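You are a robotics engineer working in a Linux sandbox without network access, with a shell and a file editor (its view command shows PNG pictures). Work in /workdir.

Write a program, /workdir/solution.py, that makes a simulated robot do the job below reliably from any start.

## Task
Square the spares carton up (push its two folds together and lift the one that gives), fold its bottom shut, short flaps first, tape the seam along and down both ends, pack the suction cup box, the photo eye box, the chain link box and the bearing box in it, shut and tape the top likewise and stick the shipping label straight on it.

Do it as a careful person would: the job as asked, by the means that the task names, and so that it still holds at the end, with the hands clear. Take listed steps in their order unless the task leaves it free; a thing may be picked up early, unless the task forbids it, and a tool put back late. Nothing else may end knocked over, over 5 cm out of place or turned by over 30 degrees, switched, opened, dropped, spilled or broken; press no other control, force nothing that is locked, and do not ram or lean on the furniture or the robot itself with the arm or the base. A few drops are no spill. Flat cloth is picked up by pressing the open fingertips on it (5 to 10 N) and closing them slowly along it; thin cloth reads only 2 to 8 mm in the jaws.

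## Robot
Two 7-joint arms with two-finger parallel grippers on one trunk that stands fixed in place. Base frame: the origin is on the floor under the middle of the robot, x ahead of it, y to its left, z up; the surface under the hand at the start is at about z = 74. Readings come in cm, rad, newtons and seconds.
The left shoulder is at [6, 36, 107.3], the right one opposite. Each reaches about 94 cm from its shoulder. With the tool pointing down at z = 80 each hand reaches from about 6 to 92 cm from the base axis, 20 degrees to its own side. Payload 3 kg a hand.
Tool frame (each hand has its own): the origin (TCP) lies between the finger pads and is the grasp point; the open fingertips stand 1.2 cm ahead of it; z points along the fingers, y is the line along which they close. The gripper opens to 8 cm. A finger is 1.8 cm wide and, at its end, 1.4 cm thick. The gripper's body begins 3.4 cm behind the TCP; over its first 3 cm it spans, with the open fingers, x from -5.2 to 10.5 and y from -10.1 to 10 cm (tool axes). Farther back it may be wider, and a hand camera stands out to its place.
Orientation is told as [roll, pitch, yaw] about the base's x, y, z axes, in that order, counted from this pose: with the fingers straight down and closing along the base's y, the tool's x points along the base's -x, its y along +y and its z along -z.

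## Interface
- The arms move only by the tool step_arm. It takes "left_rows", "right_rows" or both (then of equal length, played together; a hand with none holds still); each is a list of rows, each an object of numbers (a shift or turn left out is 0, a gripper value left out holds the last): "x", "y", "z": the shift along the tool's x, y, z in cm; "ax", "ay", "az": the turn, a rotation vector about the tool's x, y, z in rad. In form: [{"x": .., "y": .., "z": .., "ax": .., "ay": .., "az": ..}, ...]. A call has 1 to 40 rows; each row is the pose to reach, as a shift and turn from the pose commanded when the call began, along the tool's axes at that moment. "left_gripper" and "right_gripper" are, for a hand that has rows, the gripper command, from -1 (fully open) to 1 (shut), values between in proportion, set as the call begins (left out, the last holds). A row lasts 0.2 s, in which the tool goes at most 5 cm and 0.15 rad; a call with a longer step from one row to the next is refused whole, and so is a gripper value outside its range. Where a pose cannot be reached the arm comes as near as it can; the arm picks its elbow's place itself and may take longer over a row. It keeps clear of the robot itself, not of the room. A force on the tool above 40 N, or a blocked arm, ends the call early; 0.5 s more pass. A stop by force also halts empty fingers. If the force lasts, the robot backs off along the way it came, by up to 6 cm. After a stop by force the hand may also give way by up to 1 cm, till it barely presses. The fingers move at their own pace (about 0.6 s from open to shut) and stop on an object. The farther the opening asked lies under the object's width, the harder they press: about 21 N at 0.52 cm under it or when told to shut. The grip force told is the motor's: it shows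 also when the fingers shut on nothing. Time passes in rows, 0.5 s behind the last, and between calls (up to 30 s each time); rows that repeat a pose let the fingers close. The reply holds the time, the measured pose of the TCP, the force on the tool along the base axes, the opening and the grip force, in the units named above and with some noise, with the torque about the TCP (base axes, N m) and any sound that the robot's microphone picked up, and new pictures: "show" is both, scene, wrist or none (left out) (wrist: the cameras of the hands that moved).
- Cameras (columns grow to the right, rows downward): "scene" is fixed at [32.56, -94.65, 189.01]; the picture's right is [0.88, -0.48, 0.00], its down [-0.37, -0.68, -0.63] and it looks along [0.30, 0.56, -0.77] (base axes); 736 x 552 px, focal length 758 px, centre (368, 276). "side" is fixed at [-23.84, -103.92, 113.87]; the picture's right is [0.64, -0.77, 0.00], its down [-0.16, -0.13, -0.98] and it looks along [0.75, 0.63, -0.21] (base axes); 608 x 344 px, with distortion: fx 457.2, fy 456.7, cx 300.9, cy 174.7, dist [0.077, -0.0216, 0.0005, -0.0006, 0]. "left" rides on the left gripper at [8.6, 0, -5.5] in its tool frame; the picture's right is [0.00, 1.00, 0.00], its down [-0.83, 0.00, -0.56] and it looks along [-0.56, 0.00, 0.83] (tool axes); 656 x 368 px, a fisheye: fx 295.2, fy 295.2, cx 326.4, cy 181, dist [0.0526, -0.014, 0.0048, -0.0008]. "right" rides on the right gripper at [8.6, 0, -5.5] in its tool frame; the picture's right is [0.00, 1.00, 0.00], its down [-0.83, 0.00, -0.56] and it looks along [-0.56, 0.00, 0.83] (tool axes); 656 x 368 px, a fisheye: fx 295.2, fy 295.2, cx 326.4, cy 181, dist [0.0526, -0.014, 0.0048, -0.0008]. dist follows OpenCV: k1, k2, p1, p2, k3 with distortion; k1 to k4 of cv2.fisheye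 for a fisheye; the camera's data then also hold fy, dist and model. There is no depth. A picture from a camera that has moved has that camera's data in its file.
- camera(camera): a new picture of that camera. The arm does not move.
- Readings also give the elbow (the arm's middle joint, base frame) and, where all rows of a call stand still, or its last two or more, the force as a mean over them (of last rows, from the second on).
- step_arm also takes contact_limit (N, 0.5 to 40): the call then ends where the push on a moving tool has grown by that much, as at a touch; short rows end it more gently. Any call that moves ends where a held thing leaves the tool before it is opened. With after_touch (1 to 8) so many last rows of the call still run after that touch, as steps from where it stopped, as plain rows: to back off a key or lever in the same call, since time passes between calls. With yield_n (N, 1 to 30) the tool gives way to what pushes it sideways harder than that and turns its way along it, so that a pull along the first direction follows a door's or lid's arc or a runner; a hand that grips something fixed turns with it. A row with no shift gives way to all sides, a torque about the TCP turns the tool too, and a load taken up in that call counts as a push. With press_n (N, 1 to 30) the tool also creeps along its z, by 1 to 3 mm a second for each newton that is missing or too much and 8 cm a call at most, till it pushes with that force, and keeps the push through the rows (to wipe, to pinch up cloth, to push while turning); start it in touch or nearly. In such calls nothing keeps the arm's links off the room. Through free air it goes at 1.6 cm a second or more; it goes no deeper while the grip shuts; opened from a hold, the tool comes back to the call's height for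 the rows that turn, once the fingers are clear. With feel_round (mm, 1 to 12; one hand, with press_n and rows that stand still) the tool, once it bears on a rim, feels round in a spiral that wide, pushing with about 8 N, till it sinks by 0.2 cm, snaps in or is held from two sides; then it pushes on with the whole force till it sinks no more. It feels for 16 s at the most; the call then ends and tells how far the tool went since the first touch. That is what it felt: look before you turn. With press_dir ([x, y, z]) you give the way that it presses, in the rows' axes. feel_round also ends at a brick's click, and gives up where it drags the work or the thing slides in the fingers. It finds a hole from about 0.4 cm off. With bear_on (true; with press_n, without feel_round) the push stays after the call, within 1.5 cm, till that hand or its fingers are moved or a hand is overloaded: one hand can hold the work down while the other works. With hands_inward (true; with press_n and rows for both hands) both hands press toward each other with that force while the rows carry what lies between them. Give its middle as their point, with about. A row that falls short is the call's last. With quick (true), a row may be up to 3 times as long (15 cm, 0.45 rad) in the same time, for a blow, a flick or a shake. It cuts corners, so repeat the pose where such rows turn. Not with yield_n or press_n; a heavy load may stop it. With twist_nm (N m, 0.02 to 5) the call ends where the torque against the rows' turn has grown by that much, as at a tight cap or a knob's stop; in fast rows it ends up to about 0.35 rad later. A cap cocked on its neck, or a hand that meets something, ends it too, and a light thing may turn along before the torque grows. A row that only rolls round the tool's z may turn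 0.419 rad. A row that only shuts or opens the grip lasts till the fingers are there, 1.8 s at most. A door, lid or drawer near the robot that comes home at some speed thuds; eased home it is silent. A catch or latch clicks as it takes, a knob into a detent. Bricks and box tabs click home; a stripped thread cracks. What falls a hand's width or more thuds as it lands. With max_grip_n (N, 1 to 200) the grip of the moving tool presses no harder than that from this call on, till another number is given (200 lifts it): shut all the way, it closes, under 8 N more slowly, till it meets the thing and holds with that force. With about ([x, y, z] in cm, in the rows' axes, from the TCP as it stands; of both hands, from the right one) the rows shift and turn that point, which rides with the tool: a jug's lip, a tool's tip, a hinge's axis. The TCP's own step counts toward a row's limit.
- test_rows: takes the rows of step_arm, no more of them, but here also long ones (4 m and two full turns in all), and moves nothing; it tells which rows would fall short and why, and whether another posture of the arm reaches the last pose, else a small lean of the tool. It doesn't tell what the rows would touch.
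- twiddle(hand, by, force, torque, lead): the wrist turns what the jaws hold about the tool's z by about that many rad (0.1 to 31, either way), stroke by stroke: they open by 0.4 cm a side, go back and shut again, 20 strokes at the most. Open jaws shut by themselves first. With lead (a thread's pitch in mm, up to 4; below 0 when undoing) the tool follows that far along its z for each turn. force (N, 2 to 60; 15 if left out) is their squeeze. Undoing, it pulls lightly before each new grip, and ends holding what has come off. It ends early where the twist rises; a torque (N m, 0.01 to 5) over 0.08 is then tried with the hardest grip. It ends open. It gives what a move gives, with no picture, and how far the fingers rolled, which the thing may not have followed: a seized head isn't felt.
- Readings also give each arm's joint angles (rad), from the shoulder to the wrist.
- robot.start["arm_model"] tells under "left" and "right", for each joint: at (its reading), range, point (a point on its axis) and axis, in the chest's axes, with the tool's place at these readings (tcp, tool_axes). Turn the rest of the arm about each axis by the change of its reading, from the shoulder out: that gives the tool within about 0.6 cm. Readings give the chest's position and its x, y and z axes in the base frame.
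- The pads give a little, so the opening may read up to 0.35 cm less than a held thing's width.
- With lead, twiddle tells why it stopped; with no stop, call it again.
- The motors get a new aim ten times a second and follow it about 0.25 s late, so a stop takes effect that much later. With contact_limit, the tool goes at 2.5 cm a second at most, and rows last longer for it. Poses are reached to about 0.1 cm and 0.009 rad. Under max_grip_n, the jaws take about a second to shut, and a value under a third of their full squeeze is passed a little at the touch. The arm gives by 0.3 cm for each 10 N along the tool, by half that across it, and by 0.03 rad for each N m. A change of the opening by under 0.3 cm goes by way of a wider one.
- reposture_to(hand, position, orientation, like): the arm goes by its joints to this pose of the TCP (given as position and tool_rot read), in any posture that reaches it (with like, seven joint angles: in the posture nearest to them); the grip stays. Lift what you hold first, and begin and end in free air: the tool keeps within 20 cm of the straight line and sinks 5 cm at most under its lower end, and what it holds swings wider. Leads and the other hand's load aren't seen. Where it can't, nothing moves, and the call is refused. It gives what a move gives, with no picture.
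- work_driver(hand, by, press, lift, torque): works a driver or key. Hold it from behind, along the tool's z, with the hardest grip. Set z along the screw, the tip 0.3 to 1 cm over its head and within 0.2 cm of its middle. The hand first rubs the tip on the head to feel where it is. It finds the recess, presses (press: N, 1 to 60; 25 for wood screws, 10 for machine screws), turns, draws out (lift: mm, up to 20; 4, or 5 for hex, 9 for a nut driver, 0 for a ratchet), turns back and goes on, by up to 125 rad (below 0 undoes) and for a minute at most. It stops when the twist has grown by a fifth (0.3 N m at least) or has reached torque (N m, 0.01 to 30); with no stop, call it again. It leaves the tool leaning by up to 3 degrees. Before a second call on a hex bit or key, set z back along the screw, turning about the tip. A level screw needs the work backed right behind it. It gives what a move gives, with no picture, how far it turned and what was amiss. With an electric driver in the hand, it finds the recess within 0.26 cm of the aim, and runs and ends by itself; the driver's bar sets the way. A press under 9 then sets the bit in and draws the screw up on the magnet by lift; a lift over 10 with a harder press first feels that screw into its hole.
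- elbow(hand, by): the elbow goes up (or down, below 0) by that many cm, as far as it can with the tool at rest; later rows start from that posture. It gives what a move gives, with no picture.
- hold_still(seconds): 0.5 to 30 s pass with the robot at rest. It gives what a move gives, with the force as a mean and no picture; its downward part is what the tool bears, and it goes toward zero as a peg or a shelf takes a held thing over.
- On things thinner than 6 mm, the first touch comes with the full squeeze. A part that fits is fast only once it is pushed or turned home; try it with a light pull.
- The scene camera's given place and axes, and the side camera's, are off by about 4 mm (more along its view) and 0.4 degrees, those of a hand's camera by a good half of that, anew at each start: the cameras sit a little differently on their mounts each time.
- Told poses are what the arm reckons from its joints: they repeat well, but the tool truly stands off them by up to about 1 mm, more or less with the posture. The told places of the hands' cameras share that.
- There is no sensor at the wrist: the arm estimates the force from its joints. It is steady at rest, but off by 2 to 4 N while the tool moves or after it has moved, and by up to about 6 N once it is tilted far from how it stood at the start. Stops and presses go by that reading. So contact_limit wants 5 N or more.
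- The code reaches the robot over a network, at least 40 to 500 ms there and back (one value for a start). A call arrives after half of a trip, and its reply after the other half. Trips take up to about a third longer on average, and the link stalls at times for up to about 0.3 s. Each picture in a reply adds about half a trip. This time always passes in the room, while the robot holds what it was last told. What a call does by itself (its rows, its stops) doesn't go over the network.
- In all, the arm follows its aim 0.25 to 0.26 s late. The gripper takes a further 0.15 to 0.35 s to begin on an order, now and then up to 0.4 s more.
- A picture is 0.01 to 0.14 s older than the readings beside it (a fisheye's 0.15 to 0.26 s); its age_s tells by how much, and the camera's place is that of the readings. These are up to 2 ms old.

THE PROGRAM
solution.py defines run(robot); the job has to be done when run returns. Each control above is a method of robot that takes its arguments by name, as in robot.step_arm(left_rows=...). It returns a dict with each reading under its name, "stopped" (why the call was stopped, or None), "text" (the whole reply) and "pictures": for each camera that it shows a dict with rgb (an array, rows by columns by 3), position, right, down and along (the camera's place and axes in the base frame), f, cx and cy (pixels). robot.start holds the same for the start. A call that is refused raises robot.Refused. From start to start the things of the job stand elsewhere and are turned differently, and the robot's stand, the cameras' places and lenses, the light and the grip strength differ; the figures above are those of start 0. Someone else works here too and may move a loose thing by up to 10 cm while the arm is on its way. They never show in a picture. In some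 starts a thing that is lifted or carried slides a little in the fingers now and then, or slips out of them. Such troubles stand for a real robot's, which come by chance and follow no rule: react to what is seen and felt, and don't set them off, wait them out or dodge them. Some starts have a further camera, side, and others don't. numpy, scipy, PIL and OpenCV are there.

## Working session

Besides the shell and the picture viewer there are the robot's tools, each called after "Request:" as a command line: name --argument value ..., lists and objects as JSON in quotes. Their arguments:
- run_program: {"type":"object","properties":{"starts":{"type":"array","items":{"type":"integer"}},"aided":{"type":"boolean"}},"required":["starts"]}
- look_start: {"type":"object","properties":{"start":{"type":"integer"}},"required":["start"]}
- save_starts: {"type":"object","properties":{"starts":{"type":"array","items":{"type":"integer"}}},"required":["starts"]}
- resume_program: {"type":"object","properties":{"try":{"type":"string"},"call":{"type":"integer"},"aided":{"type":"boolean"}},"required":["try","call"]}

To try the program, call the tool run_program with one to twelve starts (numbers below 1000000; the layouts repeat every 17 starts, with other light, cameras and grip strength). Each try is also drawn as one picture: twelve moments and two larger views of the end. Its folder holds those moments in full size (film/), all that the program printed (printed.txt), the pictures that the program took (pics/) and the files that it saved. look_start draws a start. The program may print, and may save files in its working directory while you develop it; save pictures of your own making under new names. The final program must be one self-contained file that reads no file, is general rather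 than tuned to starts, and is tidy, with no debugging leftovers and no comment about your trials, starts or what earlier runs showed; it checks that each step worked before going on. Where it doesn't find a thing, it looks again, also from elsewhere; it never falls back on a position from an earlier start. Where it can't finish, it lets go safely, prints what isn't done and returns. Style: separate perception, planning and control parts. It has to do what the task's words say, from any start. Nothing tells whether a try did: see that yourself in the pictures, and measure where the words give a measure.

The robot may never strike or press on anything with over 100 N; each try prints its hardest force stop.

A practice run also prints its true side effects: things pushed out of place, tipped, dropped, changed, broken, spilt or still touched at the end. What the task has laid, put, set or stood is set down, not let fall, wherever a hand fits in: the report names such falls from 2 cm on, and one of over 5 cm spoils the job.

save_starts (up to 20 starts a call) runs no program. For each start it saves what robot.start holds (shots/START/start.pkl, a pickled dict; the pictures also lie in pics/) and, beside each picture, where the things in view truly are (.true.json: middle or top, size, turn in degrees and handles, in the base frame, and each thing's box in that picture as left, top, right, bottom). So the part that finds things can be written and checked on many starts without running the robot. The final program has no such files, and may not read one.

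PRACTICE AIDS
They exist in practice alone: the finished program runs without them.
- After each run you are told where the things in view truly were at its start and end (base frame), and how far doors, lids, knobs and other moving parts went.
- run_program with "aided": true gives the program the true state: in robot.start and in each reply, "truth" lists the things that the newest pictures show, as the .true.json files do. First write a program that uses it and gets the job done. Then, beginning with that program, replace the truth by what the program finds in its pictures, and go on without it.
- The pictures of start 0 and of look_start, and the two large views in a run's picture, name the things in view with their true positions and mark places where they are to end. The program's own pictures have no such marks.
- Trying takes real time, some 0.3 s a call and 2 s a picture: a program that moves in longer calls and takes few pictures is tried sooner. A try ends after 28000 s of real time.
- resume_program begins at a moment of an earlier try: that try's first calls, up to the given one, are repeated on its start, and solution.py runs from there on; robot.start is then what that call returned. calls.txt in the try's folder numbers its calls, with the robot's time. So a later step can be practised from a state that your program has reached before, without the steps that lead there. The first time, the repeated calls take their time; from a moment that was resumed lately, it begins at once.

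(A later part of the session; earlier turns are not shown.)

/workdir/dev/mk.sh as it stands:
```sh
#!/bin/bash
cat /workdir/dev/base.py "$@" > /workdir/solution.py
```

```bash
cd /workdir; ls; ls src dev; wc -l src/*.py; cat src/mk.sh; cat dev/x.py; cat runs/054_start41/lines.txt | tail -40
```

```text
dev
pics
runs
shots
solution.py
src
start0
dev:
aid.py
base.py
coll.py
dry.py
dry.sh
dryall.sh
e.py
e029.py
e035.py
e037.py
e038.py
e043.py
e044.py
end3.py
exp1.py
exp2.py
fake.py
fold.py
gun.py
ik.py
kin.py
last.sh
layouts.py
log.py
logs.py
mk.sh
mkx.py
mont.py
o17.py
p_carton.py
p_held.py
p_rest.py
p_survey.py
plan17.py
s_tape.py
s_tape2.py
s_tape3.py
s_tape4.py
s_tape5.py
sub.py
survey.py
t1.py
t2.py
t3.py
t4.py
t5.py
t6.py
truth.py
two.sh
x.py
x_drop.py

src:
0_head.py
1_geometry.py
2_things.py
3_arm.py
4_camera.py
5a_fitting.py
5b_finding.py
6_routines.py
7_places.py
8_control.py
9_job.py
mk.sh
    28 src/0_head.py
   158 src/1_geometry.py
   278 src/2_things.py
   138 src/3_arm.py
   102 src/4_camera.py
   109 src/5a_fitting.py
   177 src/5b_finding.py
   464 src/6_routines.py
   439 src/7_places.py
   168 src/8_control.py
   472 src/9_job.py
  2533 total
#!/bin/bash
# mk.sh [out] [dev files appended]
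cd /workdir; out=${1:-solution.py}; shift
cat src/[0-9]*.py "$@" > $out
DROP=[-1]
def _drop(A):
    DROP[0]=-1; g=A.pose(RIGHT)@GUN_GRIP.inverse(); print(f'[{ROBOT.clock:.0f}] GUN let go at',g.to_base(Gun.ROLL).round(),g.R[2].round(1))
    A.play(stroke(Waypoint(right=A.aims[RIGHT]),gap=3.2,dwell=0.6)); raise Trouble('let go')
def _hook(name):
    fn=getattr(Arms,name)
    def call(self,*a):
        if DROP[0]>=0 and self.loads[RIGHT] is not None and (name=='feel' or a[0]==RIGHT):
            if DROP[0]==0 or name=='feel': _drop(self)
            DROP[0]-=1
        return fn(self,*a)
    setattr(Arms,name,call)
_hook('reposture'); _hook('feel'); _tgg=to_get_gun
def to_get_gun(w):
    g=w.gun; s=f'[{ROBOT.clock:.0f}] GUN {g.to_base(Gun.ROLL)[:2].round()} h{g.pose.heading:.0f} a{np.argmax([R[2]@g.pose.R[2] for _,R in Gun.WAYS_TO_REST])}'
    try: r=_tgg(w); s+=' '+{5:'take' if is_ready(w) else 'slide',4:'topple',9:'relay'}[len(r)]; return r
    finally: print(s)
_note1=Job.note
Job.note=lambda self,t: str(t)=='let go' or _note1(self,t)
def experiment(job):
    global STEP
    rng=np.random.default_rng(int(abs(job.arms.pose(LEFT).p.prod())*100))
    for STEP in range(4): job.steps()[STEP][1]()
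    STEP=4
    for k in rng.permutation([0,2,3,4,5,9])[:4]:
        DROP[0]=k; job.take_gun()
        with job.attempt(): job.use_gun()
        job.return_gun(); job.look_at_carton(replace(job.world.carton,flaps=FOLDED))
        if ROBOT.clock>1200: break
    job.steps()[4][1](); print('DONE')
  [46] find_world W Bench(front=np.float64(54.0), left=np.float64(27.75))  33s
  [46] calibrated  
  [92] find_box ch B(73.1,-16.8,75.3,-26) e0.1/1
  [119] find_box ch B(79.0,23.6,75.3,0) e0.1/0
  [128] find_box ph B(80.6,4.3,75.5,66) e0.1/0
  [142] find_box ph B(75.5,4.4,75.5,66) e0.1/0
  [157] find_box su B(75.3,-6.6,75.8,68) e0.2/0
  [171] find_box su B(70.3,-6.8,75.8,68) e0.2/0
  [188] find_box su B(70.6,-6.9,75.8,68) e0.1/0
  [215] find_box su B(68.6,23.5,75.8,0) e0.1/0
  [228] find_box be B(87.9,-19.8,75.7,-6) e0.2/1
  [244] find_box be B(76.7,-19.8,75.7,85) e0.3/0
  [263] find_box be B(77.0,-20.1,75.7,-96) e0.3/1
  [292] find_box be B(68.5,9.5,75.7,-90) e0.3/0
  [309] find_box be B(68.4,9.8,75.7,-90) e0.1/0
  [334] find_box be B(59.6,23.5,75.7,1) e0.1/1
  [343] track_carton C(72.6,-42.1,-0)L k2 f0,0,0,0 e0.2/0/0
  [369] find_carton C(64.0,-27.5,-1)L k3 f0,1,-1,0 e0.1/0/1
  [379] track_carton C(64.0,-27.6,-0)L k3 f0,1,-1,0 e0.1/0/0
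  [414] find_carton C(64.0,-26.1,1)L k30 f-1,0,-0,-0 e0.1/1/1
  [424] track_carton C(63.9,-25.8,0)L k30 f-1,0,-0,-0 e0.3/0/0
  [452] find_carton C(70.2,-17.0,2) k26 f-3,-1,1,1 e0.0/0/3 12s
  [452] TROUBLE s2 the arms find no way to the work < work:2250 close_in:2136 go_to_start:2125  [ 56.  -8. 117.] [ 65. -33. 117.]
  [474] find_carton C(70.3,-17.0,2) k26 f-1,-0,-0,0 e0.1/0/2 6s
  [474] TROUBLE s2 the arms find no way to the work < work:2250 close_in:2136 go_to_start:2125  [ 63.  -4. 117.] [ 64. -30. 117.]
  [490] find_carton C(70.3,-17.0,2) k26 f-1,0,-0,-0 e0.1/0/1 5s
  [490] TROUBLE s2 the arms find no way to the work < work:2250 close_in:2136 go_to_start:2125  [ 64.  -4. 117.] [ 65. -30. 117.]
  [508] find_carton C(70.3,-17.0,2) k26 f-1,-0,-0,-2 e0.1/0/1 9s
  [508] TROUBLE s2 the arms find no way to the work < work:2250 close_in:2136 go_to_start:2125  [ 64.  -4. 117.] [ 65. -30. 117.]
  [527] find_carton C(70.3,-17.0,2) k26 f-1,0,-0,-1 e0.1/0/1 9s
  [527] TROUBLE s2 the arms find no way to the work < work:2250 close_in:2136 go_to_start:2125  [ 64.  -4. 117.] [ 65. -30. 117.]
  [548] find_carton C(70.3,-17.0,2) k26 f-1,0,-0,-1 e0.1/0/1 9s
  [548] TROUBLE s2 the arms find no way to the work < work:2250 close_in:2136 go_to_start:2125  [ 64.  -4. 117.] [ 65. -30. 117.]
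  [567] find_carton C(70.3,-17.0,2) k26 f-1,-0,-0,-1 e0.1/0/1 9s
  [567] TROUBLE s2 the arms find no way to the work < work:2250 close_in:2136 go_to_start:2125  [ 64.  -4. 117.] [ 65. -30. 117.]
  [585] find_carton C(70.3,-17.0,2) k26 f-1,-0,-0,-1 e0.1/0/1 9s
  [585] TROUBLE s2 the carton does not come out as it should < experiment:2728 <lambda>:2089 work:2255  [ 64.  -4. 117.] [ 65. -30. 117.]
FAILED clock 602 calls 302 pics 45 real 1065 cpu 169
```

```bash
cd /workdir; cat src/9_job.py
```

```text
# ===================================================================== the job

TRIES = 4
SURVEY = {LEFT: [((72, 12), 180), ((70, 8), 235), ((70, 8), 100)],          # places on the bench, and from which side
          RIGHT: [((78, -56), 180), ((72, -30), 180), ((72, -30), 270), ((72, -30), 110)]}
TAPING_POSTURE = np.array([-1.1, 1.5, 1.5, 1.35, -0.5, 0.9, -3.4])          # elbow out: one sweep does the whole seam
BEFORE_TAPING = np.array([-18.0, 4, -45])                                   # station of the roller


class Job:
    def __init__(self, robot):
        self.arms = Arms(robot)
        self.world = self.layout = None
        self.gun_grip = GUN_GRIP
        self.gun_place = None       # where the gun was taken from, till it is back

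    def steps(self):
        def bottom(carton):
            return to_shut(carton, self.layout.folding, self.layout.taping)

        def top(carton):
            return to_shut(carton, self.layout.packing, self.layout.sealing)

        return [("finding the things", self.survey),
                ("clearing room for the carton", self.clear_room),
                ("squaring the carton up", lambda: self.work(lambda carton: to_square(carton, self.layout))),
                ("folding the bottom", partial(self.work, bottom)),
                ("taping the bottom", partial(self.tape, bottom)),
                ("turning the carton over", self.open_for_packing),
                *((f"packing the {spare.name}", partial(self.pack, spare)) for spare in SPARES),
                ("folding the top", partial(self.work, top)),
                ("taping the top", partial(self.tape, top)),
                ("sticking the label on", self.stick_label),
                ("putting the tape gun back", self.tidy_gun)]

    # ------------------------------------------------------------------ moving

    def obstacles(self):
        return self.world.obstacles() if self.world else [Block(at(100, 0, BENCH_Z), (50, 100, 12))]

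    def go(self, paths, postures=None):
        """Takes hands to the starts of their paths, in postures that suit them; an empty hand makes way if need be."""
        arms, obstacles = self.arms, self.obstacles()
        empty = [hand for hand in HANDS if OTHER[hand] in paths and arms.loads[hand] is None]
        for goals in [postures] if postures else start_postures(paths):
            for making_way in (None, None, *empty):
                if making_way is not None:
                    arms.travel(making_way, REST[making_way], best_posture(making_way, [REST[making_way]])[0], obstacles)
                waiting = sorted((hand for hand in paths if arms.aims[hand] is not paths[hand][0]), key=lambda hand: hand == making_way)
                if all([arms.travel(hand, paths[hand][0], goals[hand], obstacles) for hand in waiting]):
                    return
        raise Trouble("the arms find no way to the work")

    def rest(self, *hands):
        self.go({hand: [REST[hand]] for hand in hands})

    def go_to_start(self, routine):
        hands = routine[0].waypoints[0].poses()
        idle = [hand for hand in HANDS if hand not in hands and self.arms.loads[hand] is None]
        if idle and in_the_way(self.arms.balls(idle[0]), routine):
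            self.rest(*idle)
        self.go({hand: path_of(hand, routine) for hand in hands})
        self.arms.play(routine[0])

    def perform(self, routine):
        for step in routine:
            self.arms.play(step)

    def close_in(self, plan, look):
        """Goes to the start of a routine and looks from there, till the thing is where it was planned for."""
        routine = plan()
        for _ in range(TRIES):
            self.go_to_start(routine)
            look(self.arms.pictures(routine[0].waypoints[0].poses()))
            routine = plan()
            if all(self.arms.aims[hand].distance(pose) < 2 and self.arms.aims[hand].angle(pose) < 10
                   for hand, pose in routine[0].waypoints[0].poses().items()):
                return routine
        raise Trouble("the thing does not stay in its place")

    @contextmanager
    def attempt(self):
        """After a trouble the hands come clear of the work, so that it can be looked at and tried again."""
        try:
            yield
        except Trouble as trouble:
            self.note(trouble)
            self.back_off()

    def note(self, trouble):
        print(f"Trying again: {trouble}")

    def back_off(self):
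        """Sets down what was just picked up and lifts the hands; they keep what they have carried away."""
        arms = self.arms
        with suppress(Trouble):
            arms.retrace()
        for hand in (hand for hand in HANDS if arms.loads[hand] is None):
            with suppress(Trouble):
                arms.play(stroke(Waypoint(**{hand: arms.aims[hand]}), gap=min(WIDE_OPEN, arms.gap(hand) + 1.5), dwell=0.6))
        for hand in HANDS:
            with suppress(Trouble):
                arms.play(stroke(Waypoint(**{hand: (arms.aims[hand] @ at(z=-3)).raised(np.clip(104 - arms.aims[hand].p[2], 0, 22))})))

    def give_up(self):
        """Lowers what the hands still carry till it touches, and lets go."""
        for hand, aim in self.arms.aims.items():
            if self.arms.loads[hand] is not None:
                with suppress(Trouble):
                    self.arms.play(stroke(Waypoint(**{hand: aim.raised(BENCH_Z + 3 - aim.p[2])}), limit=TOUCH / 2))
                self.arms.emptied(hand)
        self.back_off()

    # ----------------------------------------------------------------- looking

    def view(self, target, azimuths, distance=42, slant=30):
        """Pictures of a point, by hand from these sides."""
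        poses = {hand: reachable_view(hand, target, azimuth, distance, slant, self.obstacles()) for hand, azimuth in azimuths.items()}
        poses = {hand: [pose] for hand, pose in poses.items() if pose is not None}
        self.go(poses)
        return self.arms.pictures(poses)

    def view_bench(self, count=None, turn=0, distance=48):
        pictures = []
        for hand, views in SURVEY.items():
            self.rest(OTHER[hand])
            for place, azimuth in views[:count]:
                pictures += self.view(np.r_[place, BENCH_Z], {hand: azimuth + turn}, distance, 20)
        return pictures

    def search(self, find, pictures=()):
        """What `find` sees in these pictures or, failing that, from other places."""
        found = find(pictures) if pictures else None
        found = found or find(self.view_bench(count=2)) or find(self.view_bench(turn=30, distance=38))
        if found is None:
            raise Trouble("a thing is not to be seen")
        return found

    def survey(self):
        pictures = self.view_bench()
        self.arms.mountings, self.world = calibrated(pictures, self.search(find_world, pictures))
        self.layout = Layout(self.world)

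    def look_at_carton(self, *guesses):
        guess = guesses[0]
        pictures = self.view(guess.pose.p, {LEFT: guess.pose.yaw + 115, RIGHT: guess.pose.yaw - 115}, slant=35)
        self.world.carton = self.search(lambda pictures: find_carton(pictures, self.world, guesses), pictures)
        return pictures

    def tracked_carton(self, pictures, *in_front):
        world = self.world
        around = world.solids(without=[world.carton]) + [block for thing in in_front for block in thing.solids()]
        return track_carton(pictures, world.carton, around)

    def confirm_carton(self, pictures):
        if seen := self.tracked_carton(pictures):
            self.world.carton = seen
        else:
            self.look_at_carton(self.world.carton)

    def look_at_box(self, spare, pictures=()):
        self.world.boxes[spare] = self.search(lambda pictures: find_box(pictures, self.world, spare), pictures)

    def look_at_gun(self, near):
        target = np.r_[max(near.p[0], self.world.bench.front + 12), near.p[1], BENCH_Z]
        pictures = [picture for azimuth in (130, 210) for picture in self.view(target, {RIGHT: azimuth}, 42, 20)]
        self.world.gun = self.search(lambda pictures: find_gun(pictures, self.world), pictures)

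    def look_at_feeder(self, pictures=()):
        self.world.feeder = self.search(lambda pictures: find_feeder(pictures, self.world), pictures)

    # ------------------------------------------------------------------ carton

    def work(self, next_move):
        """Does what the carton needs next and looks at it again, till it needs nothing more."""
        def plan():
            move = next_move(self.world.carton)
            if move is None:
                raise Trouble("the carton has changed")
            return move[0]

        for _ in range(2 * TRIES + 1):
            if next_move(self.world.carton) is None:
                return
            result = self.world.carton
            with self.attempt():
                routine = self.close_in(plan, self.confirm_carton)
                result = next_move(self.world.carton)[1]
                self.perform(routine)
            before, self.world.carton = self.world.carton, result
            self.look_at_carton(result, before)
        raise Trouble("the carton does not come out as it should")

    def open_for_packing(self):
        self.work(lambda carton: to_receive(carton, self.layout))

    # ------------------------------------------------------------------- boxes

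    def clear_room(self):
        """Boxes that the flat carton hems in get their turn once it has been drawn near."""
        self.arrange_boxes()
        self.work(lambda carton: to_draw_near(carton, self.layout))
        self.arrange_boxes()

    def arrange_boxes(self):
        boxes = self.world.boxes
        for _ in range(TRIES * len(SPARES)):
            misplaced = [spare for spare in boxes if not well_placed(self.world, self.layout, spare, boxes[spare])]
            misplaced.sort(key=lambda spare: -boxes[spare].pose.p[1])
            if not any(map(self.shift, misplaced)) and not any(map(self.slide, misplaced)):
                return

    def approach_box(self, spare, routine, within):
        """Goes to the start of a routine and gives the box as it is seen from there."""
        planned = self.world.boxes[spare]
        self.go_to_start(routine)
        self.look_at_box(spare, self.arms.pictures(routine[0].waypoints[0].poses()))
        box = self.world.boxes[spare] = self.world.boxes[spare].turned_like(planned)
        if box.pose.distance(planned.pose) > within or box.pose.angle(planned.pose) > 10 or norm(np.subtract(box.size, planned.size)) > 0.4:
            raise Trouble(f"the {spare.name} has been moved")
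        self.go_to_start(routine)
        return box

    def take(self, spare, grasp, onward):
        box = self.approach_box(spare, taking_box(self.world.boxes[spare], grasp) + onward, 1.2)
        self.perform(taking_box(box, grasp))
        return box

    def shift(self, spare):
        """Moves a box to a better place; tells whether there was a way to try."""
        plan = shifting_plan(self.world, self.layout, spare)
        if plan is None:
            return False
        grasp, place = plan
        height, descent = carrying_height(self.world, spare, grasp, place), [place.moved(up=1.5), place.moved(up=0.15)]
        with self.attempt():
            box = self.take(spare, grasp, setting_box(self.world.boxes[spare], grasp, descent, height))
            self.set_down(setting_box(box, grasp, descent, height))
            self.arms.play(stroke(grasp.on(place, 12, held=False)))
        self.look_at_box(spare, self.arms.pictures([grasp.hand]))
        return True

    def set_down(self, routine):
        """A box that touches just short of its place is let go there."""
        lowered = next(number for number, step in enumerate(routine) if step.gap)
        (hand, goal), = routine[lowered].waypoints[0].poses().items()
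        try:
            self.perform(routine[:lowered])
        except Trouble:
            if self.arms.pose(hand).distance(goal) > 1.2:
                raise
            routine[lowered] = routine[lowered]._replace(waypoints=[Waypoint(**{hand: self.arms.pose(hand)})])
        self.perform(routine[lowered:])

    def slide(self, spare):
        """Draws a box to where it can be grasped; tells whether there was a way to try."""
        routine = sliding_plan(self.world, spare)
        if routine is None:
            return False
        with self.attempt():
            self.approach_box(spare, routine, 0.8)
            self.perform(routine)
        self.look_at_box(spare, self.arms.pictures(routine[0].waypoints[0].poses()))
        return True

    def pack(self, spare):
        world = self.world
        for _ in range(2 * TRIES):
            self.open_for_packing()
            grasp = packing_grasp(world, world.carton, spare, world.boxes[spare])
            if grasp is None:
                if not (self.shift(spare) or self.slide(spare)):
                    self.work(lambda carton: to_stand(carton, self.layout.aside, carrying=carrying_by_flaps))
                    self.arrange_boxes()
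                continue
            with self.attempt():
                self.put_in(spare, grasp)
            pictures = self.view(world.carton.pose.p, {LEFT: world.carton.pose.yaw + 180}, 36, 8)
            self.confirm_carton(pictures)
            if inside := find_packed(pictures, world.carton, spare):
                world.packed[spare] = inside
                del world.boxes[spare]
                return
            self.look_at_box(spare)
        raise Trouble(f"the {spare.name} does not get into the carton")

    def put_in(self, spare, grasp):
        world, arms = self.world, self.arms

        def setting(grasp):
            descent = descent_into(world.carton, world.packed.values(), world.boxes[spare], grasp, SLOTS[spare])
            return setting_box(world.boxes[spare], grasp, descent, BENCH_Z + 2 * LID + FLAP + 2)

        box = self.take(spare, grasp, setting(grasp))
        arms.play(setting(grasp)[0])
        planned = replace(box, pose=arms.pose(LEFT) @ grasp.tool.inverse())
        pictures = self.view(planned.pose.raised(-4).p, {RIGHT: world.carton.pose.yaw - 110}, 32, 68)
        seen = find_held(pictures, planned, arms.pose(LEFT))
        if seen is None or seen.pose.distance(planned.pose) > 1.5 or seen.pose.angle(planned.pose) > 15:
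            raise Trouble(f"the {spare.name} sits badly in the fingers")
        world.carton = self.tracked_carton(pictures + arms.pictures([LEFT]), seen) or world.carton
        self.set_down(setting(grasp._replace(tool=seen.pose.inverse() @ arms.pose(LEFT)))[1:])

    # -------------------------------------------------------------------- tape

    def tape(self, shutting):
        world = self.world
        for _ in range(2 * TRIES):
            self.work(shutting)
            self.take_gun()
            with self.attempt():
                self.use_gun()
            self.return_gun()
            pictures = self.look_at_carton(replace(world.carton, flaps=SHUT), replace(world.carton, flaps=FOLDED))
            if is_taped(pictures, world.carton):
                with suppress(Trouble):
                    self.tidy_gun()
                return
        raise Trouble("the tape does not cover the seam and both its ends")

    def take_gun(self):
        world, arms = self.world, self.arms
        self.look_at_gun(world.gun.pose)
        self.gun_place = self.gun_place or world.gun
        for _ in range(2 * TRIES):
            routine = to_get_gun(world)
            with self.attempt():
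                self.go_to_start(routine)
                self.perform(routine)
                if is_ready(world):
                    world.gun, self.gun_grip = None, GUN_GRIP
                    arms.loads[RIGHT] = balls_of(Gun(GUN_GRIP.inverse()).blocks()) + (0, 0, 0, 1.5)
                    return
            self.look_at_gun(arms.pose(RIGHT))
        raise Trouble("the tape gun does not stay in the hand")

    def return_gun(self):
        routine = returning_gun(self.gun_place, self.gun_grip)
        for _ in range(TRIES):
            if self.arms.loads[RIGHT] is None:
                self.look_at_gun(self.arms.pose(RIGHT) @ GUN_GRIP.inverse())
                if is_at(self.world.gun, self.gun_place):
                    self.gun_place = None
                return
            with self.attempt():
                self.go_to_start(routine)
                self.perform(routine)
        raise Trouble("the tape gun cannot be put back")

    def tidy_gun(self):
        for _ in range(TRIES):
            if self.gun_place is None:
                return
            self.take_gun()
            self.return_gun()
        raise Trouble("the tape gun does not lie in its place")

    def use_gun(self):
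        world, arms = self.world, self.arms
        ready = roller_at(world.carton, GUN_GRIP, *BEFORE_TAPING)
        self.go({RIGHT: [ready.right]}, {RIGHT: nearest_posture(RIGHT, ready.right, TAPING_POSTURE)})
        pictures = self.view(ready.load.pose.p, {LEFT: 170}, 38, 60)
        self.go_to_start(holding_shut(world.carton))
        pictures += arms.pictures([LEFT])
        gun = find_held(pictures, Gun(arms.pose(RIGHT) @ GUN_GRIP.inverse()), arms.pose(RIGHT))
        if gun is not None:
            self.gun_grip = gun.pose.inverse() @ ready.right
        if gun is None or not is_at(gun, ready.load, 4.0):
            raise Trouble("the tape gun sits badly in the fingers")
        carton = self.tracked_carton(pictures, gun)
        if carton is None:
            raise Trouble("the carton has been moved")
        self.perform(holding_shut(carton))
        world.carton = replace(carton, flaps=SHUT)
        self.run_tape(world.carton, self.gun_grip)

    def run_tape(self, carton, held):
        """One strip: up the right end, along the seam and down the left end, the left hand holding the carton."""
        arms, (_, along, up) = self.arms, carton.pose.R.T

        def roll(*stations, speed=3.0):
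            nonlocal station
            waypoints = []
            for goal in np.array(stations):
                count = max(norm((goal - station)[:2]) / (speed * Arms.ROW_TIME), abs(goal - station)[2] / 4)
                waypoints += [roller_at(carton, held, *mix(station, goal, share)) for share in shares(count)]
                station = goal
            arms.play(stroke(*waypoints, speed=20, holds=Gun.GRIP_WIDTH))

        def press(deepest, count, direction, push):
            nonlocal station
            stations = np.linspace(station, deepest, count)
            station = stations[arms.feel([roller_at(carton, held, *each) for each in stations], direction, push)]
            return station

        station = BEFORE_TAPING
        roll((-13.6, -4.2, -58))
        wall = press((-10.6, -3.8, -58), 13, -along, 4.8)[0]
        roll((wall, 1.1, -58), (wall - 1.3, -0.7, -58), speed=1.5)
        roll((wall - 1.1, 1.6, -30), (-10.2, 2.1, 7))
        top = press((-10.2, 0.3, 7), 13, up, 8)[1]
        roll((-4, top, 7), speed=2)
        arms.play(stroke(on_seam(carton, 5, 25, 10), speed=8))
        self.rest(LEFT)
        arms.lower_elbow(RIGHT, 20)
        roll((10.8, top, 7), (10.8, top + 0.7, 9), (12.9, top + 0.6, 70), (13.4, -0.6, 85))
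        self.go({LEFT: [on_seam(carton, 0, 15, up).left for up in (12, 0)]})
        arms.play(stroke(on_seam(carton, 0, 15, -0.7), speed=7))
        wall = press((11.4, -0.6, 85), 14, along, 7)[0]
        roll((wall, -4.7, 85), (wall + 0.6, -4.7, 85), speed=1.5)
        arms.play(stroke(on_seam(carton, 0, 15, 12)))
        self.rest(LEFT)
        roll((17, -4.5, 60), (17, 15, 20), speed=4)

    # ------------------------------------------------------------------- label

    def stick_label(self):
        world = self.world
        for _ in range(TRIES):
            self.work(lambda carton: to_stand(carton, self.layout.labelling))
            hand = label_hand(world.feeder)
            with self.attempt():
                self.take_label(hand)
            for _ in range(TRIES):
                if self.arms.loads[hand] is not None:
                    with self.attempt():
                        self.lay_label(hand)
            if label := self.label_on_lid():
                break
        else:
            raise Trouble("the label does not get onto the carton")
        with self.attempt():
            self.go_to_start(dabbing_label(label.pose))
            self.perform(dabbing_label(label.pose))
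        label = self.label_on_lid()
        if label is None or not is_at(label, Label(label_place(world.carton))):
            raise Trouble("the label does not lie straight on the carton")

    def take_label(self, hand):
        from_above = self.view(self.world.feeder.pose.p, {hand: 180}, 32, 25)
        self.look_at_feeder(from_above)
        self.perform(self.close_in(lambda: taking_label(hand, self.world.feeder), lambda pictures: self.look_at_feeder(from_above + pictures)))
        self.arms.loads[hand] = ball_row((0, 0, 3), (0, 0, 7), 5.0, 2)

    def lay_label(self, hand):
        world = self.world
        self.go_to_start(laying_label(hand, world.carton))
        pictures = self.view(label_place(world.carton).raised(6).p, {OTHER[hand]: label_place(world.carton, hand).heading}, 32, 30)
        world.carton = self.tracked_carton(pictures) or world.carton
        self.perform(laying_label(hand, world.carton))

    def label_on_lid(self):
        place = label_place(self.world.carton)
        pictures = self.view(place.p, {RIGHT: place.heading + 180}, 30, 10)
        self.confirm_carton(pictures)
        return find_label(pictures, label_place(self.world.carton))


def run(robot):
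    job = Job(robot)
    steps = job.steps()
    for number, (_, step) in enumerate(steps):
        try:
            step()
        except (Trouble, robot.Refused) as trouble:
            job.give_up()
            print(f"Stopped: {trouble}. Not done: {', '.join(name for name, _ in steps[number:])}.")
            break
    with suppress(Trouble):
        job.rest(*HANDS)
```

```bash
cd /workdir; cat src/0_head.py src/1_geometry.py src/2_things.py
```

```text
"""Erects, packs, tapes and labels the spares carton.

Parts: geometry, models of the things, model of the arms, perception, planning,
control, and the job itself. Lengths are in cm, forces in N, joint angles in rad
and all other angles in degrees.
"""
import itertools
from contextlib import contextmanager, suppress
from copy import copy
from dataclasses import dataclass, field, replace
from functools import cache, cached_property, lru_cache, partial
from typing import NamedTuple

import cv2
import numpy as np
from scipy.ndimage import map_coordinates
from scipy.optimize import least_squares
from scipy.sparse.csgraph import dijkstra
from scipy.spatial import cKDTree
from scipy.spatial.distance import cdist
from scipy.spatial.transform import Rotation

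LEFT, RIGHT = HANDS = ("left", "right")
OTHER = {LEFT: RIGHT, RIGHT: LEFT}


class Trouble(Exception):
    """A step did not come out as it should."""


# ==================================================================== geometry

UP = np.array([0.0, 0.0, 1.0])


def sin(angle):
    return np.sin(np.radians(angle))


def cos(angle):
    return np.cos(np.radians(angle))


def rx(angle):
    c, s = cos(angle), sin(angle)
    return np.array([[1, 0, 0], [0, c, -s], [0, s, c]])


def ry(angle):
    c, s = cos(angle), sin(angle)
    return np.array([[c, 0, s], [0, 1, 0], [-s, 0, c]])


def rz(angle):
    c, s = cos(angle), sin(angle)
    return np.array([[c, -s, 0], [s, c, 0], [0, 0, 1]])


def norm(vectors):
    return np.linalg.norm(vectors, axis=-1)


def unit(vectors):
    return vectors / (norm(vectors)[..., None] + 1e-12)


def mix(start, end, share):
    return start + (end - start) * share


def wrapped(angle, period=360):
    return (angle + period / 2) % period - period / 2


def shares(count):
    """Equal shares of a way, without its start."""
    count = max(1, int(np.ceil(count)))
    return np.arange(1, count + 1) / count


class Pose(NamedTuple):
    p: np.ndarray
    R: np.ndarray

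    def __matmul__(self, other):
        return Pose(self.p + self.R @ other.p, self.R @ other.R)

    def inverse(self):
        return Pose(-self.p @ self.R, self.R.T)

    def to_base(self, points):
        return self.p + np.asarray(points) @ self.R.T

    def to_local(self, points):
        return (np.asarray(points) - self.p) @ self.R

    def moved(self, x=0.0, y=0.0, yaw=0.0):
        """Shifted along the base's axes and turned about its own upright."""
        return Pose(self.p + (x, y, 0), rz(yaw) @ self.R)

    def raised(self, height):
        return Pose(self.p + height * UP, self.R)

    def toward(self, other, share):
        turn = Rotation.from_matrix(self.R.T @ other.R).as_rotvec()
        return Pose(mix(self.p, other.p, share), self.R @ Rotation.from_rotvec(turn * share).as_matrix())

    def distance(self, other):
        return norm(other.p - self.p)

    def angle(self, other):
        return np.degrees(np.arccos(np.clip((np.sum(self.R * other.R) - 1) / 2, -1, 1)))

    @property
    def yaw(self):
        return np.degrees(np.arctan2(-self.R[0, 1], self.R[1, 1]))

    @property
    def heading(self):
        """Azimuth of its x."""
        return np.degrees(np.arctan2(self.R[1, 0], self.R[0, 0]))


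def at(x=0.0, y=0.0, z=0.0, axes=None):
    return Pose(np.array([x, y, z], float), np.eye(3) if axes is None else axes)


class Block(NamedTuple):
    """A cuboid: the pose of its middle and its half sizes."""
    pose: Pose
    half: tuple

    def distances(self, points):
        """Distance of each point from the surface, below zero inside."""
        beyond = np.abs(self.pose.to_local(points)) - self.half
        return norm(np.maximum(beyond, 0)) + np.minimum(beyond.max(-1), 0)

    def crossed(self, eye, points):
        """Whether the lines from the eye to the points pass through the inside."""
        start, inner = self.pose.to_local(eye), np.subtract(self.half, 0.015)
        rays = self.pose.to_local(points) - start + 1e-9
        lows, highs = (-inner - start) / rays, (inner - start) / rays
        return np.minimum(lows, highs).max(-1).clip(min=0) < np.maximum(lows, highs).min(-1).clip(max=1)

    def edges(self):
        return self.pose.to_base(cuboid_edges(tuple(self.half)))

    def balls(self, spacing=2.5):
        """The surface as a cloud of balls (x, y, z, radius) without size."""
        axes = [np.linspace(-1, 1, 2 + int(2 * half / spacing)) for half in self.half]
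        grid = np.array(list(itertools.product(*axes)))
        points = self.pose.to_base(grid[np.abs(grid).max(1) == 1] * self.half)
        return np.c_[points, np.zeros(len(points))]


def pieces_of(line):
    """A line through some points as its pieces, each a start and an end."""
    return np.stack([line[:-1], line[1:]], 1)


@cache
def cuboid_edges(half):
    corners = {tuple(corner * (np.array(half) > 0.1)) for corner in np.array(list(itertools.product((-1, 1), repeat=3))) * half}
    pairs = [pair for pair in np.array(list(itertools.combinations(sorted(corners), 2))) if (pair[0] != pair[1]).sum() == 1]
    return np.vstack([pieces_of(np.linspace(start, end, 1 + round(norm(end - start) / 1.1))) for start, end in pairs])


def circle(middle, radius):
    angles = np.linspace(0, 360, max(13, round(7 * radius)))
    return pieces_of(middle + radius * np.c_[cos(angles), sin(angles), 0 * angles])


def ball_row(start, end, radius, count):
    return np.c_[np.linspace(start, end, count), np.full(count, radius)]


def balls_of(blocks):
    return np.vstack([block.balls() for block in blocks])


def placed(balls, pose):
    return np.c_[pose.to_base(balls[:, :3]), balls[:, 3]]


def clearance(balls, blocks):
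    return min(((block.distances(balls[:, :3]) - balls[:, 3]).min() for block in blocks), default=np.inf)


# ======================================================== models of the things

BENCH_Z = 74.0

BOARD = 0.17                # half the thickness of the board
HALF_LENGTH, HALF_WIDTH = 11.0, 7.5
FLAP, HALF_TAPE = 7.5, 2.4
LONG_CREASE, SHORT_CREASE = 5.07, 4.65
LID = LONG_CREASE + BOARD   # shut top or bottom, from the carton's middle
FLOOR = BOARD - LONG_CREASE
END = HALF_LENGTH + 2 * BOARD
BACK_FLAP, LEFT_FLAP, FRONT_FLAP, RIGHT_FLAP = range(4)
OPEN, SHUT = (0.0,) * 4, (90.0,) * 4


class Paint(NamedTuple):
    """Ranges of hue, of saturation and of brightness as a share of a picture's usual one."""
    hue: tuple = (-180, 360)
    saturation: tuple = (-1, 2)
    brightness: tuple = (0.1, 99)


BLUE, YELLOW = Paint((200, 250), (0.3, 2)), Paint((36, 62), (0.52, 2))
GREEN, RED = Paint((85, 175), (0.2, 2)), Paint((-18, 14), (0.33, 2))
TAPE, CARD = Paint((20, 38), (0.57, 2)), Paint((20, 48), (0.2, 0.56), (1.2, 99))
WHITE, BLACK = Paint(saturation=(-1, 0.13), brightness=(1.3, 99)), Paint(saturation=(-1, 0.3), brightness=(-1, 1.15))


@dataclass(frozen=True)
class Thing:
    pose: Pose

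    def moved(self, x=0.0, y=0.0, yaw=0.0, up=0.0):
        return replace(self, pose=self.pose.moved(x, y, yaw).raised(up))

    def slid(self, pivot, x=0.0, y=0.0, turn=0.0):
        """Shifted along a pivot's x and y and turned about its z."""
        return replace(self, pose=pivot @ at(x, y, 0, rz(turn)) @ pivot.inverse() @ self.pose)

    def blocks(self):
        """The room that it takes."""
        raise NotImplementedError

    def solids(self):
        """What cannot be seen through."""
        return self.blocks()

    def outline(self):
        """Pieces of the edges that show in a picture."""
        return np.vstack([block.edges() for block in self.blocks()])

    def paintwork(self):
        """Points of the surface, by their paint."""
        return {}


@dataclass(frozen=True)
class Carton(Thing):
    """Its x runs across the seam, y along it and z toward the flaps that are worked on."""
    skew: float = 90.0      # angle between the walls
    flaps: tuple = OPEN
    under: float = 0.0      # angle of the four flaps at the other end

    @staticmethod
    def lying(x, y, yaw, skew=2.0):
        return Carton(at(x, y, BENCH_Z + 2 * BOARD + HALF_WIDTH * sin(skew), rz(yaw) @ ry(-90)), skew)

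    @staticmethod
    def on_flaps(x, y, yaw, **state):
        return Carton(at(x, y, BENCH_Z + LONG_CREASE + FLAP, rz(yaw)), **state)

    @staticmethod
    def on_bottom(x, y, yaw, **state):
        return Carton(at(x, y, BENCH_Z + LID, rz(yaw)), under=90.0, **state)

    @property
    def lies(self):
        return self.pose.R[2, 2] < 0.5

    def with_flap(self, which, angle):
        return replace(self, flaps=tuple(angle if i == which else old for i, old in enumerate(self.flaps)))

    def with_skew(self, skew):
        skew = np.clip(skew, 2, 150)
        return replace(self, skew=skew).moved(up=self.lies * HALF_WIDTH * (sin(skew) - sin(self.skew)))

    def toward(self, other, share):
        return replace(self, pose=self.pose.toward(other.pose, share), skew=mix(self.skew, other.skew, share))

    def wall(self, which):
        """Middle of a wall, x outward."""
        if which in (BACK_FLAP, FRONT_FLAP):
            local = at(BOARD + HALF_WIDTH * sin(self.skew), -HALF_WIDTH * cos(self.skew))
        else:
            local = at(0, HALF_LENGTH, 0, rz(self.skew)) @ at(BOARD)
        return self.pose @ at(axes=rz(180 * (which // 2))) @ local

    def flap(self, which, angle=None):
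        """Middle of a flap's crease, x out of its outer face and z toward its edge."""
        angle = self.flaps[which] if angle is None else angle
        return self.wall(which) @ at(0, 0, SHORT_CREASE if which % 2 else LONG_CREASE, ry(-angle))

    def blocks(self):
        blocks = []
        for which, angle in enumerate(self.flaps):
            wall = self.wall(which)
            half, crease = (HALF_WIDTH, SHORT_CREASE) if which % 2 else (HALF_LENGTH, LONG_CREASE)
            blocks.append(Block(wall, (BOARD, half, crease)))
            for end, fold in ((1, angle), (-1, self.under)):
                flap = wall @ at(0, 0, end * crease, ry(-end * fold)) @ at(0, 0, end * FLAP / 2)
                blocks.append(Block(flap, (BOARD, half - 0.1, FLAP / 2)))
        return blocks

    def tape_lines(self, aside):
        """Points beside the middle of the tape: on the right end, along the seam and on the left end."""
        lines = (((-END, LID - 3.6), (-END, LID - 1), 4), ((-10.4, LID), (10.4, LID), 20), ((END, LID - 1), (END, LID - 3.6), 4))
        return [self.pose.to_base(np.linspace((aside, *start), (aside, *end), count)) for start, end, count in lines]

    def outline(self):
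        """Flaps stay shut only under tape."""
        tape = [pieces_of(line) for aside in (-HALF_TAPE, HALF_TAPE) if self.flaps == SHUT for line in self.tape_lines(aside)]
        return np.vstack([super().outline(), *tape])


@dataclass(frozen=True)
class Box(Thing):
    size: tuple
    paint: Paint

    def blocks(self):
        return [Block(self.pose, np.array(self.size) / 2)]

    def frame(self, inset):
        length, width, height = np.array(self.size) / 2
        return Block(self.pose @ at(z=height), (length - inset, width - inset, 0)).edges()

    def outline(self):
        """The largest face bears a pale panel."""
        return np.vstack([super().outline()] + [self.frame(0.45)] * (self.size[2] == min(self.size)))

    def paintwork(self):
        sides = [self.frame(0).mean(1) - share * self.size[2] * self.pose.R[:, 2] for share in (0.2, 0.8)]
        return {self.paint: np.vstack([self.frame(0.2).mean(1), *sides])}

    def turned_like(self, other):
        """The same box, told by those of its axes that are nearest to another's."""
        quarters = int(round((other.pose.yaw - self.pose.yaw) / 90))
        length, width, height = self.size
        return replace(self.moved(yaw=90 * quarters), size=(width, length, height) if quarters % 2 else self.size)


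class Spare(NamedTuple):
    name: str
    size: tuple
    paint: Paint


SPARES = SUCTION_CUPS, PHOTO_EYE, CHAIN_LINKS, BEARINGS = (
    Spare("suction cup box", (8.5, 4.8, 3.6), BLUE),
    Spare("photo eye box", (9.0, 4.4, 3.0), YELLOW),
    Spare("chain link box", (7.0, 4.5, 2.6), GREEN),
    Spare("bearing box", (5.2, 5.0, 3.4), RED),
)


@dataclass(frozen=True)
class Gun(Thing):
    """Its x runs from the handle to the head and z along the roll's axis."""
    HEIGHT, GRIP_WIDTH = 2.9, 2.3
    HANDLE = Block(at(-8.8, -1.75), (6.45, 1.0, 1.4))
    ROLL, ROLL_RADIUS, HUB_RADIUS = np.array([3.6, 0.87, 0.0]), 5.4, 3.75
    ROLLER, ROLLER_RADIUS = np.array([14.15, -5.05, 0.0]), 1.2
    BUTT = np.array([-13.3, -1.75, 0.0])
    STRAND = np.linspace((8.6, -2.0, 0), (13.0, -5.7, 0), 6)
    WAYS_TO_REST = ((HEIGHT, rx(0)), (HEIGHT, rx(180)),      # height of the roll's middle, and the axes
                    (5.4, ry(47) @ rx(-90)), (5.4, ry(-21) @ rx(-90)), (5.9, ry(-6) @ rx(90)))

    @property
    def hub_up(self):
        return self.pose.R[2, 2] > 0.5

    @property
    def stands(self):
        return abs(self.pose.R[2, 2]) < 0.5

    def toppled(self, way):
        x, y, _ = self.pose.to_base(self.ROLL) + self.HEIGHT * way
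        edge = at(x, y, BENCH_Z, np.c_[way, np.cross(UP, way), UP])
        return Gun(edge @ at(axes=ry(90)) @ edge.inverse() @ self.pose)

    def parts(self, *parts):
        return [Block(self.pose @ part.pose, part.half) for part in (self.HANDLE, *parts)]

    def blocks(self):
        return self.parts(Block(at(*self.ROLL), (5.0, 5.0, 2.7)), Block(at(11.5, -3.7), (3.8, 2.5, 2.7)))

    def solids(self):
        return self.parts(Block(at(*self.ROLLER), (0.85, 0.85, HALF_TAPE)),
                          *(Block(at(*self.ROLL, rz(turn)), (4.85, 2.0, HALF_TAPE)) for turn in range(0, 180, 45)))

    def outline(self):
        tape = np.vstack([circle(self.ROLL, self.ROLL_RADIUS), circle(self.ROLLER, self.ROLLER_RADIUS), pieces_of(self.STRAND)])
        side = HALF_TAPE * UP
        return self.pose.to_base(np.vstack([tape + side, tape - side, circle(self.ROLL + side, self.HUB_RADIUS), self.HANDLE.edges()]))

    def paintwork(self):
        def rings(*rings):
            return np.vstack([circle(self.ROLL + height * UP, radius)[:, 0] for radius, height in rings])

        red = np.vstack([self.HANDLE.balls(1.1)[::3, :3], rings((2.8, HALF_TAPE))])
        tape = rings((4.5, HALF_TAPE), (self.ROLL_RADIUS, 1.0), (self.ROLL_RADIUS, -1.0))
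        return {RED: self.pose.to_base(red), TAPE: self.pose.to_base(tape)}


@dataclass(frozen=True)
class Label(Thing):
    """Its x runs from the end that stands out of the feeder to the other."""
    HALF = (5.7, 3.8, 0.02)

    def blocks(self):
        return [Block(self.pose, self.HALF)]

    def paintwork(self):
        return {WHITE: Block(self.pose @ at(z=0.03), (5.2, 3.3, 0)).edges().mean(1)}


@dataclass(frozen=True)
class Feeder(Thing):
    """Told by the pose of the label that it offers."""
    HEIGHT = 7.5

    def blocks(self):
        return [Block(self.pose @ at(3.0, 0, -3.85), (5.4, 5.9, 3.65)), *Label(self.pose).blocks()]

    def paintwork(self):
        beside = np.vstack([np.linspace((-1.5, y, 0), (7.5, y, 0), 10) for y in (-4.9, 4.9)])
        return {**Label(self.pose).paintwork(), BLACK: self.pose.to_base(beside)}


class Bench(NamedTuple):
    front: float
    left: float

    def block(self):
        return Block(at(self.front + 50, self.left - 100, BENCH_Z - 5), (50, 100, 5))

    def grid(self, height):
        x, y = np.mgrid[self.front:self.front + 50:0.5, self.left - 140:self.left:0.5]
        return np.dstack([x, y, np.full(x.shape, BENCH_Z + height)])


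@dataclass
class World:
    """Where the things were seen last."""
    bench: Bench
    carton: Carton = None
    gun: Gun = None
    feeder: Feeder = None
    boxes: dict = field(default_factory=dict)       # on the bench, by Spare
    packed: dict = field(default_factory=dict)      # in the carton's frame, by Spare

    def things(self, without=()):
        things = [self.carton, self.gun, self.feeder, *self.boxes.values()]
        return [thing for thing in things if not any(thing is other for other in (None, *without))]

    def blocks(self, without=()):
        return [block for thing in self.things(without) for block in thing.blocks()]

    def solids(self, without=()):
        return [block for thing in self.things(without) for block in thing.solids()]

    def outline(self):
        return np.vstack([thing.outline() for thing in self.things()])

    def obstacles(self, without=()):
        return [self.bench.block()] + self.blocks(without)
```

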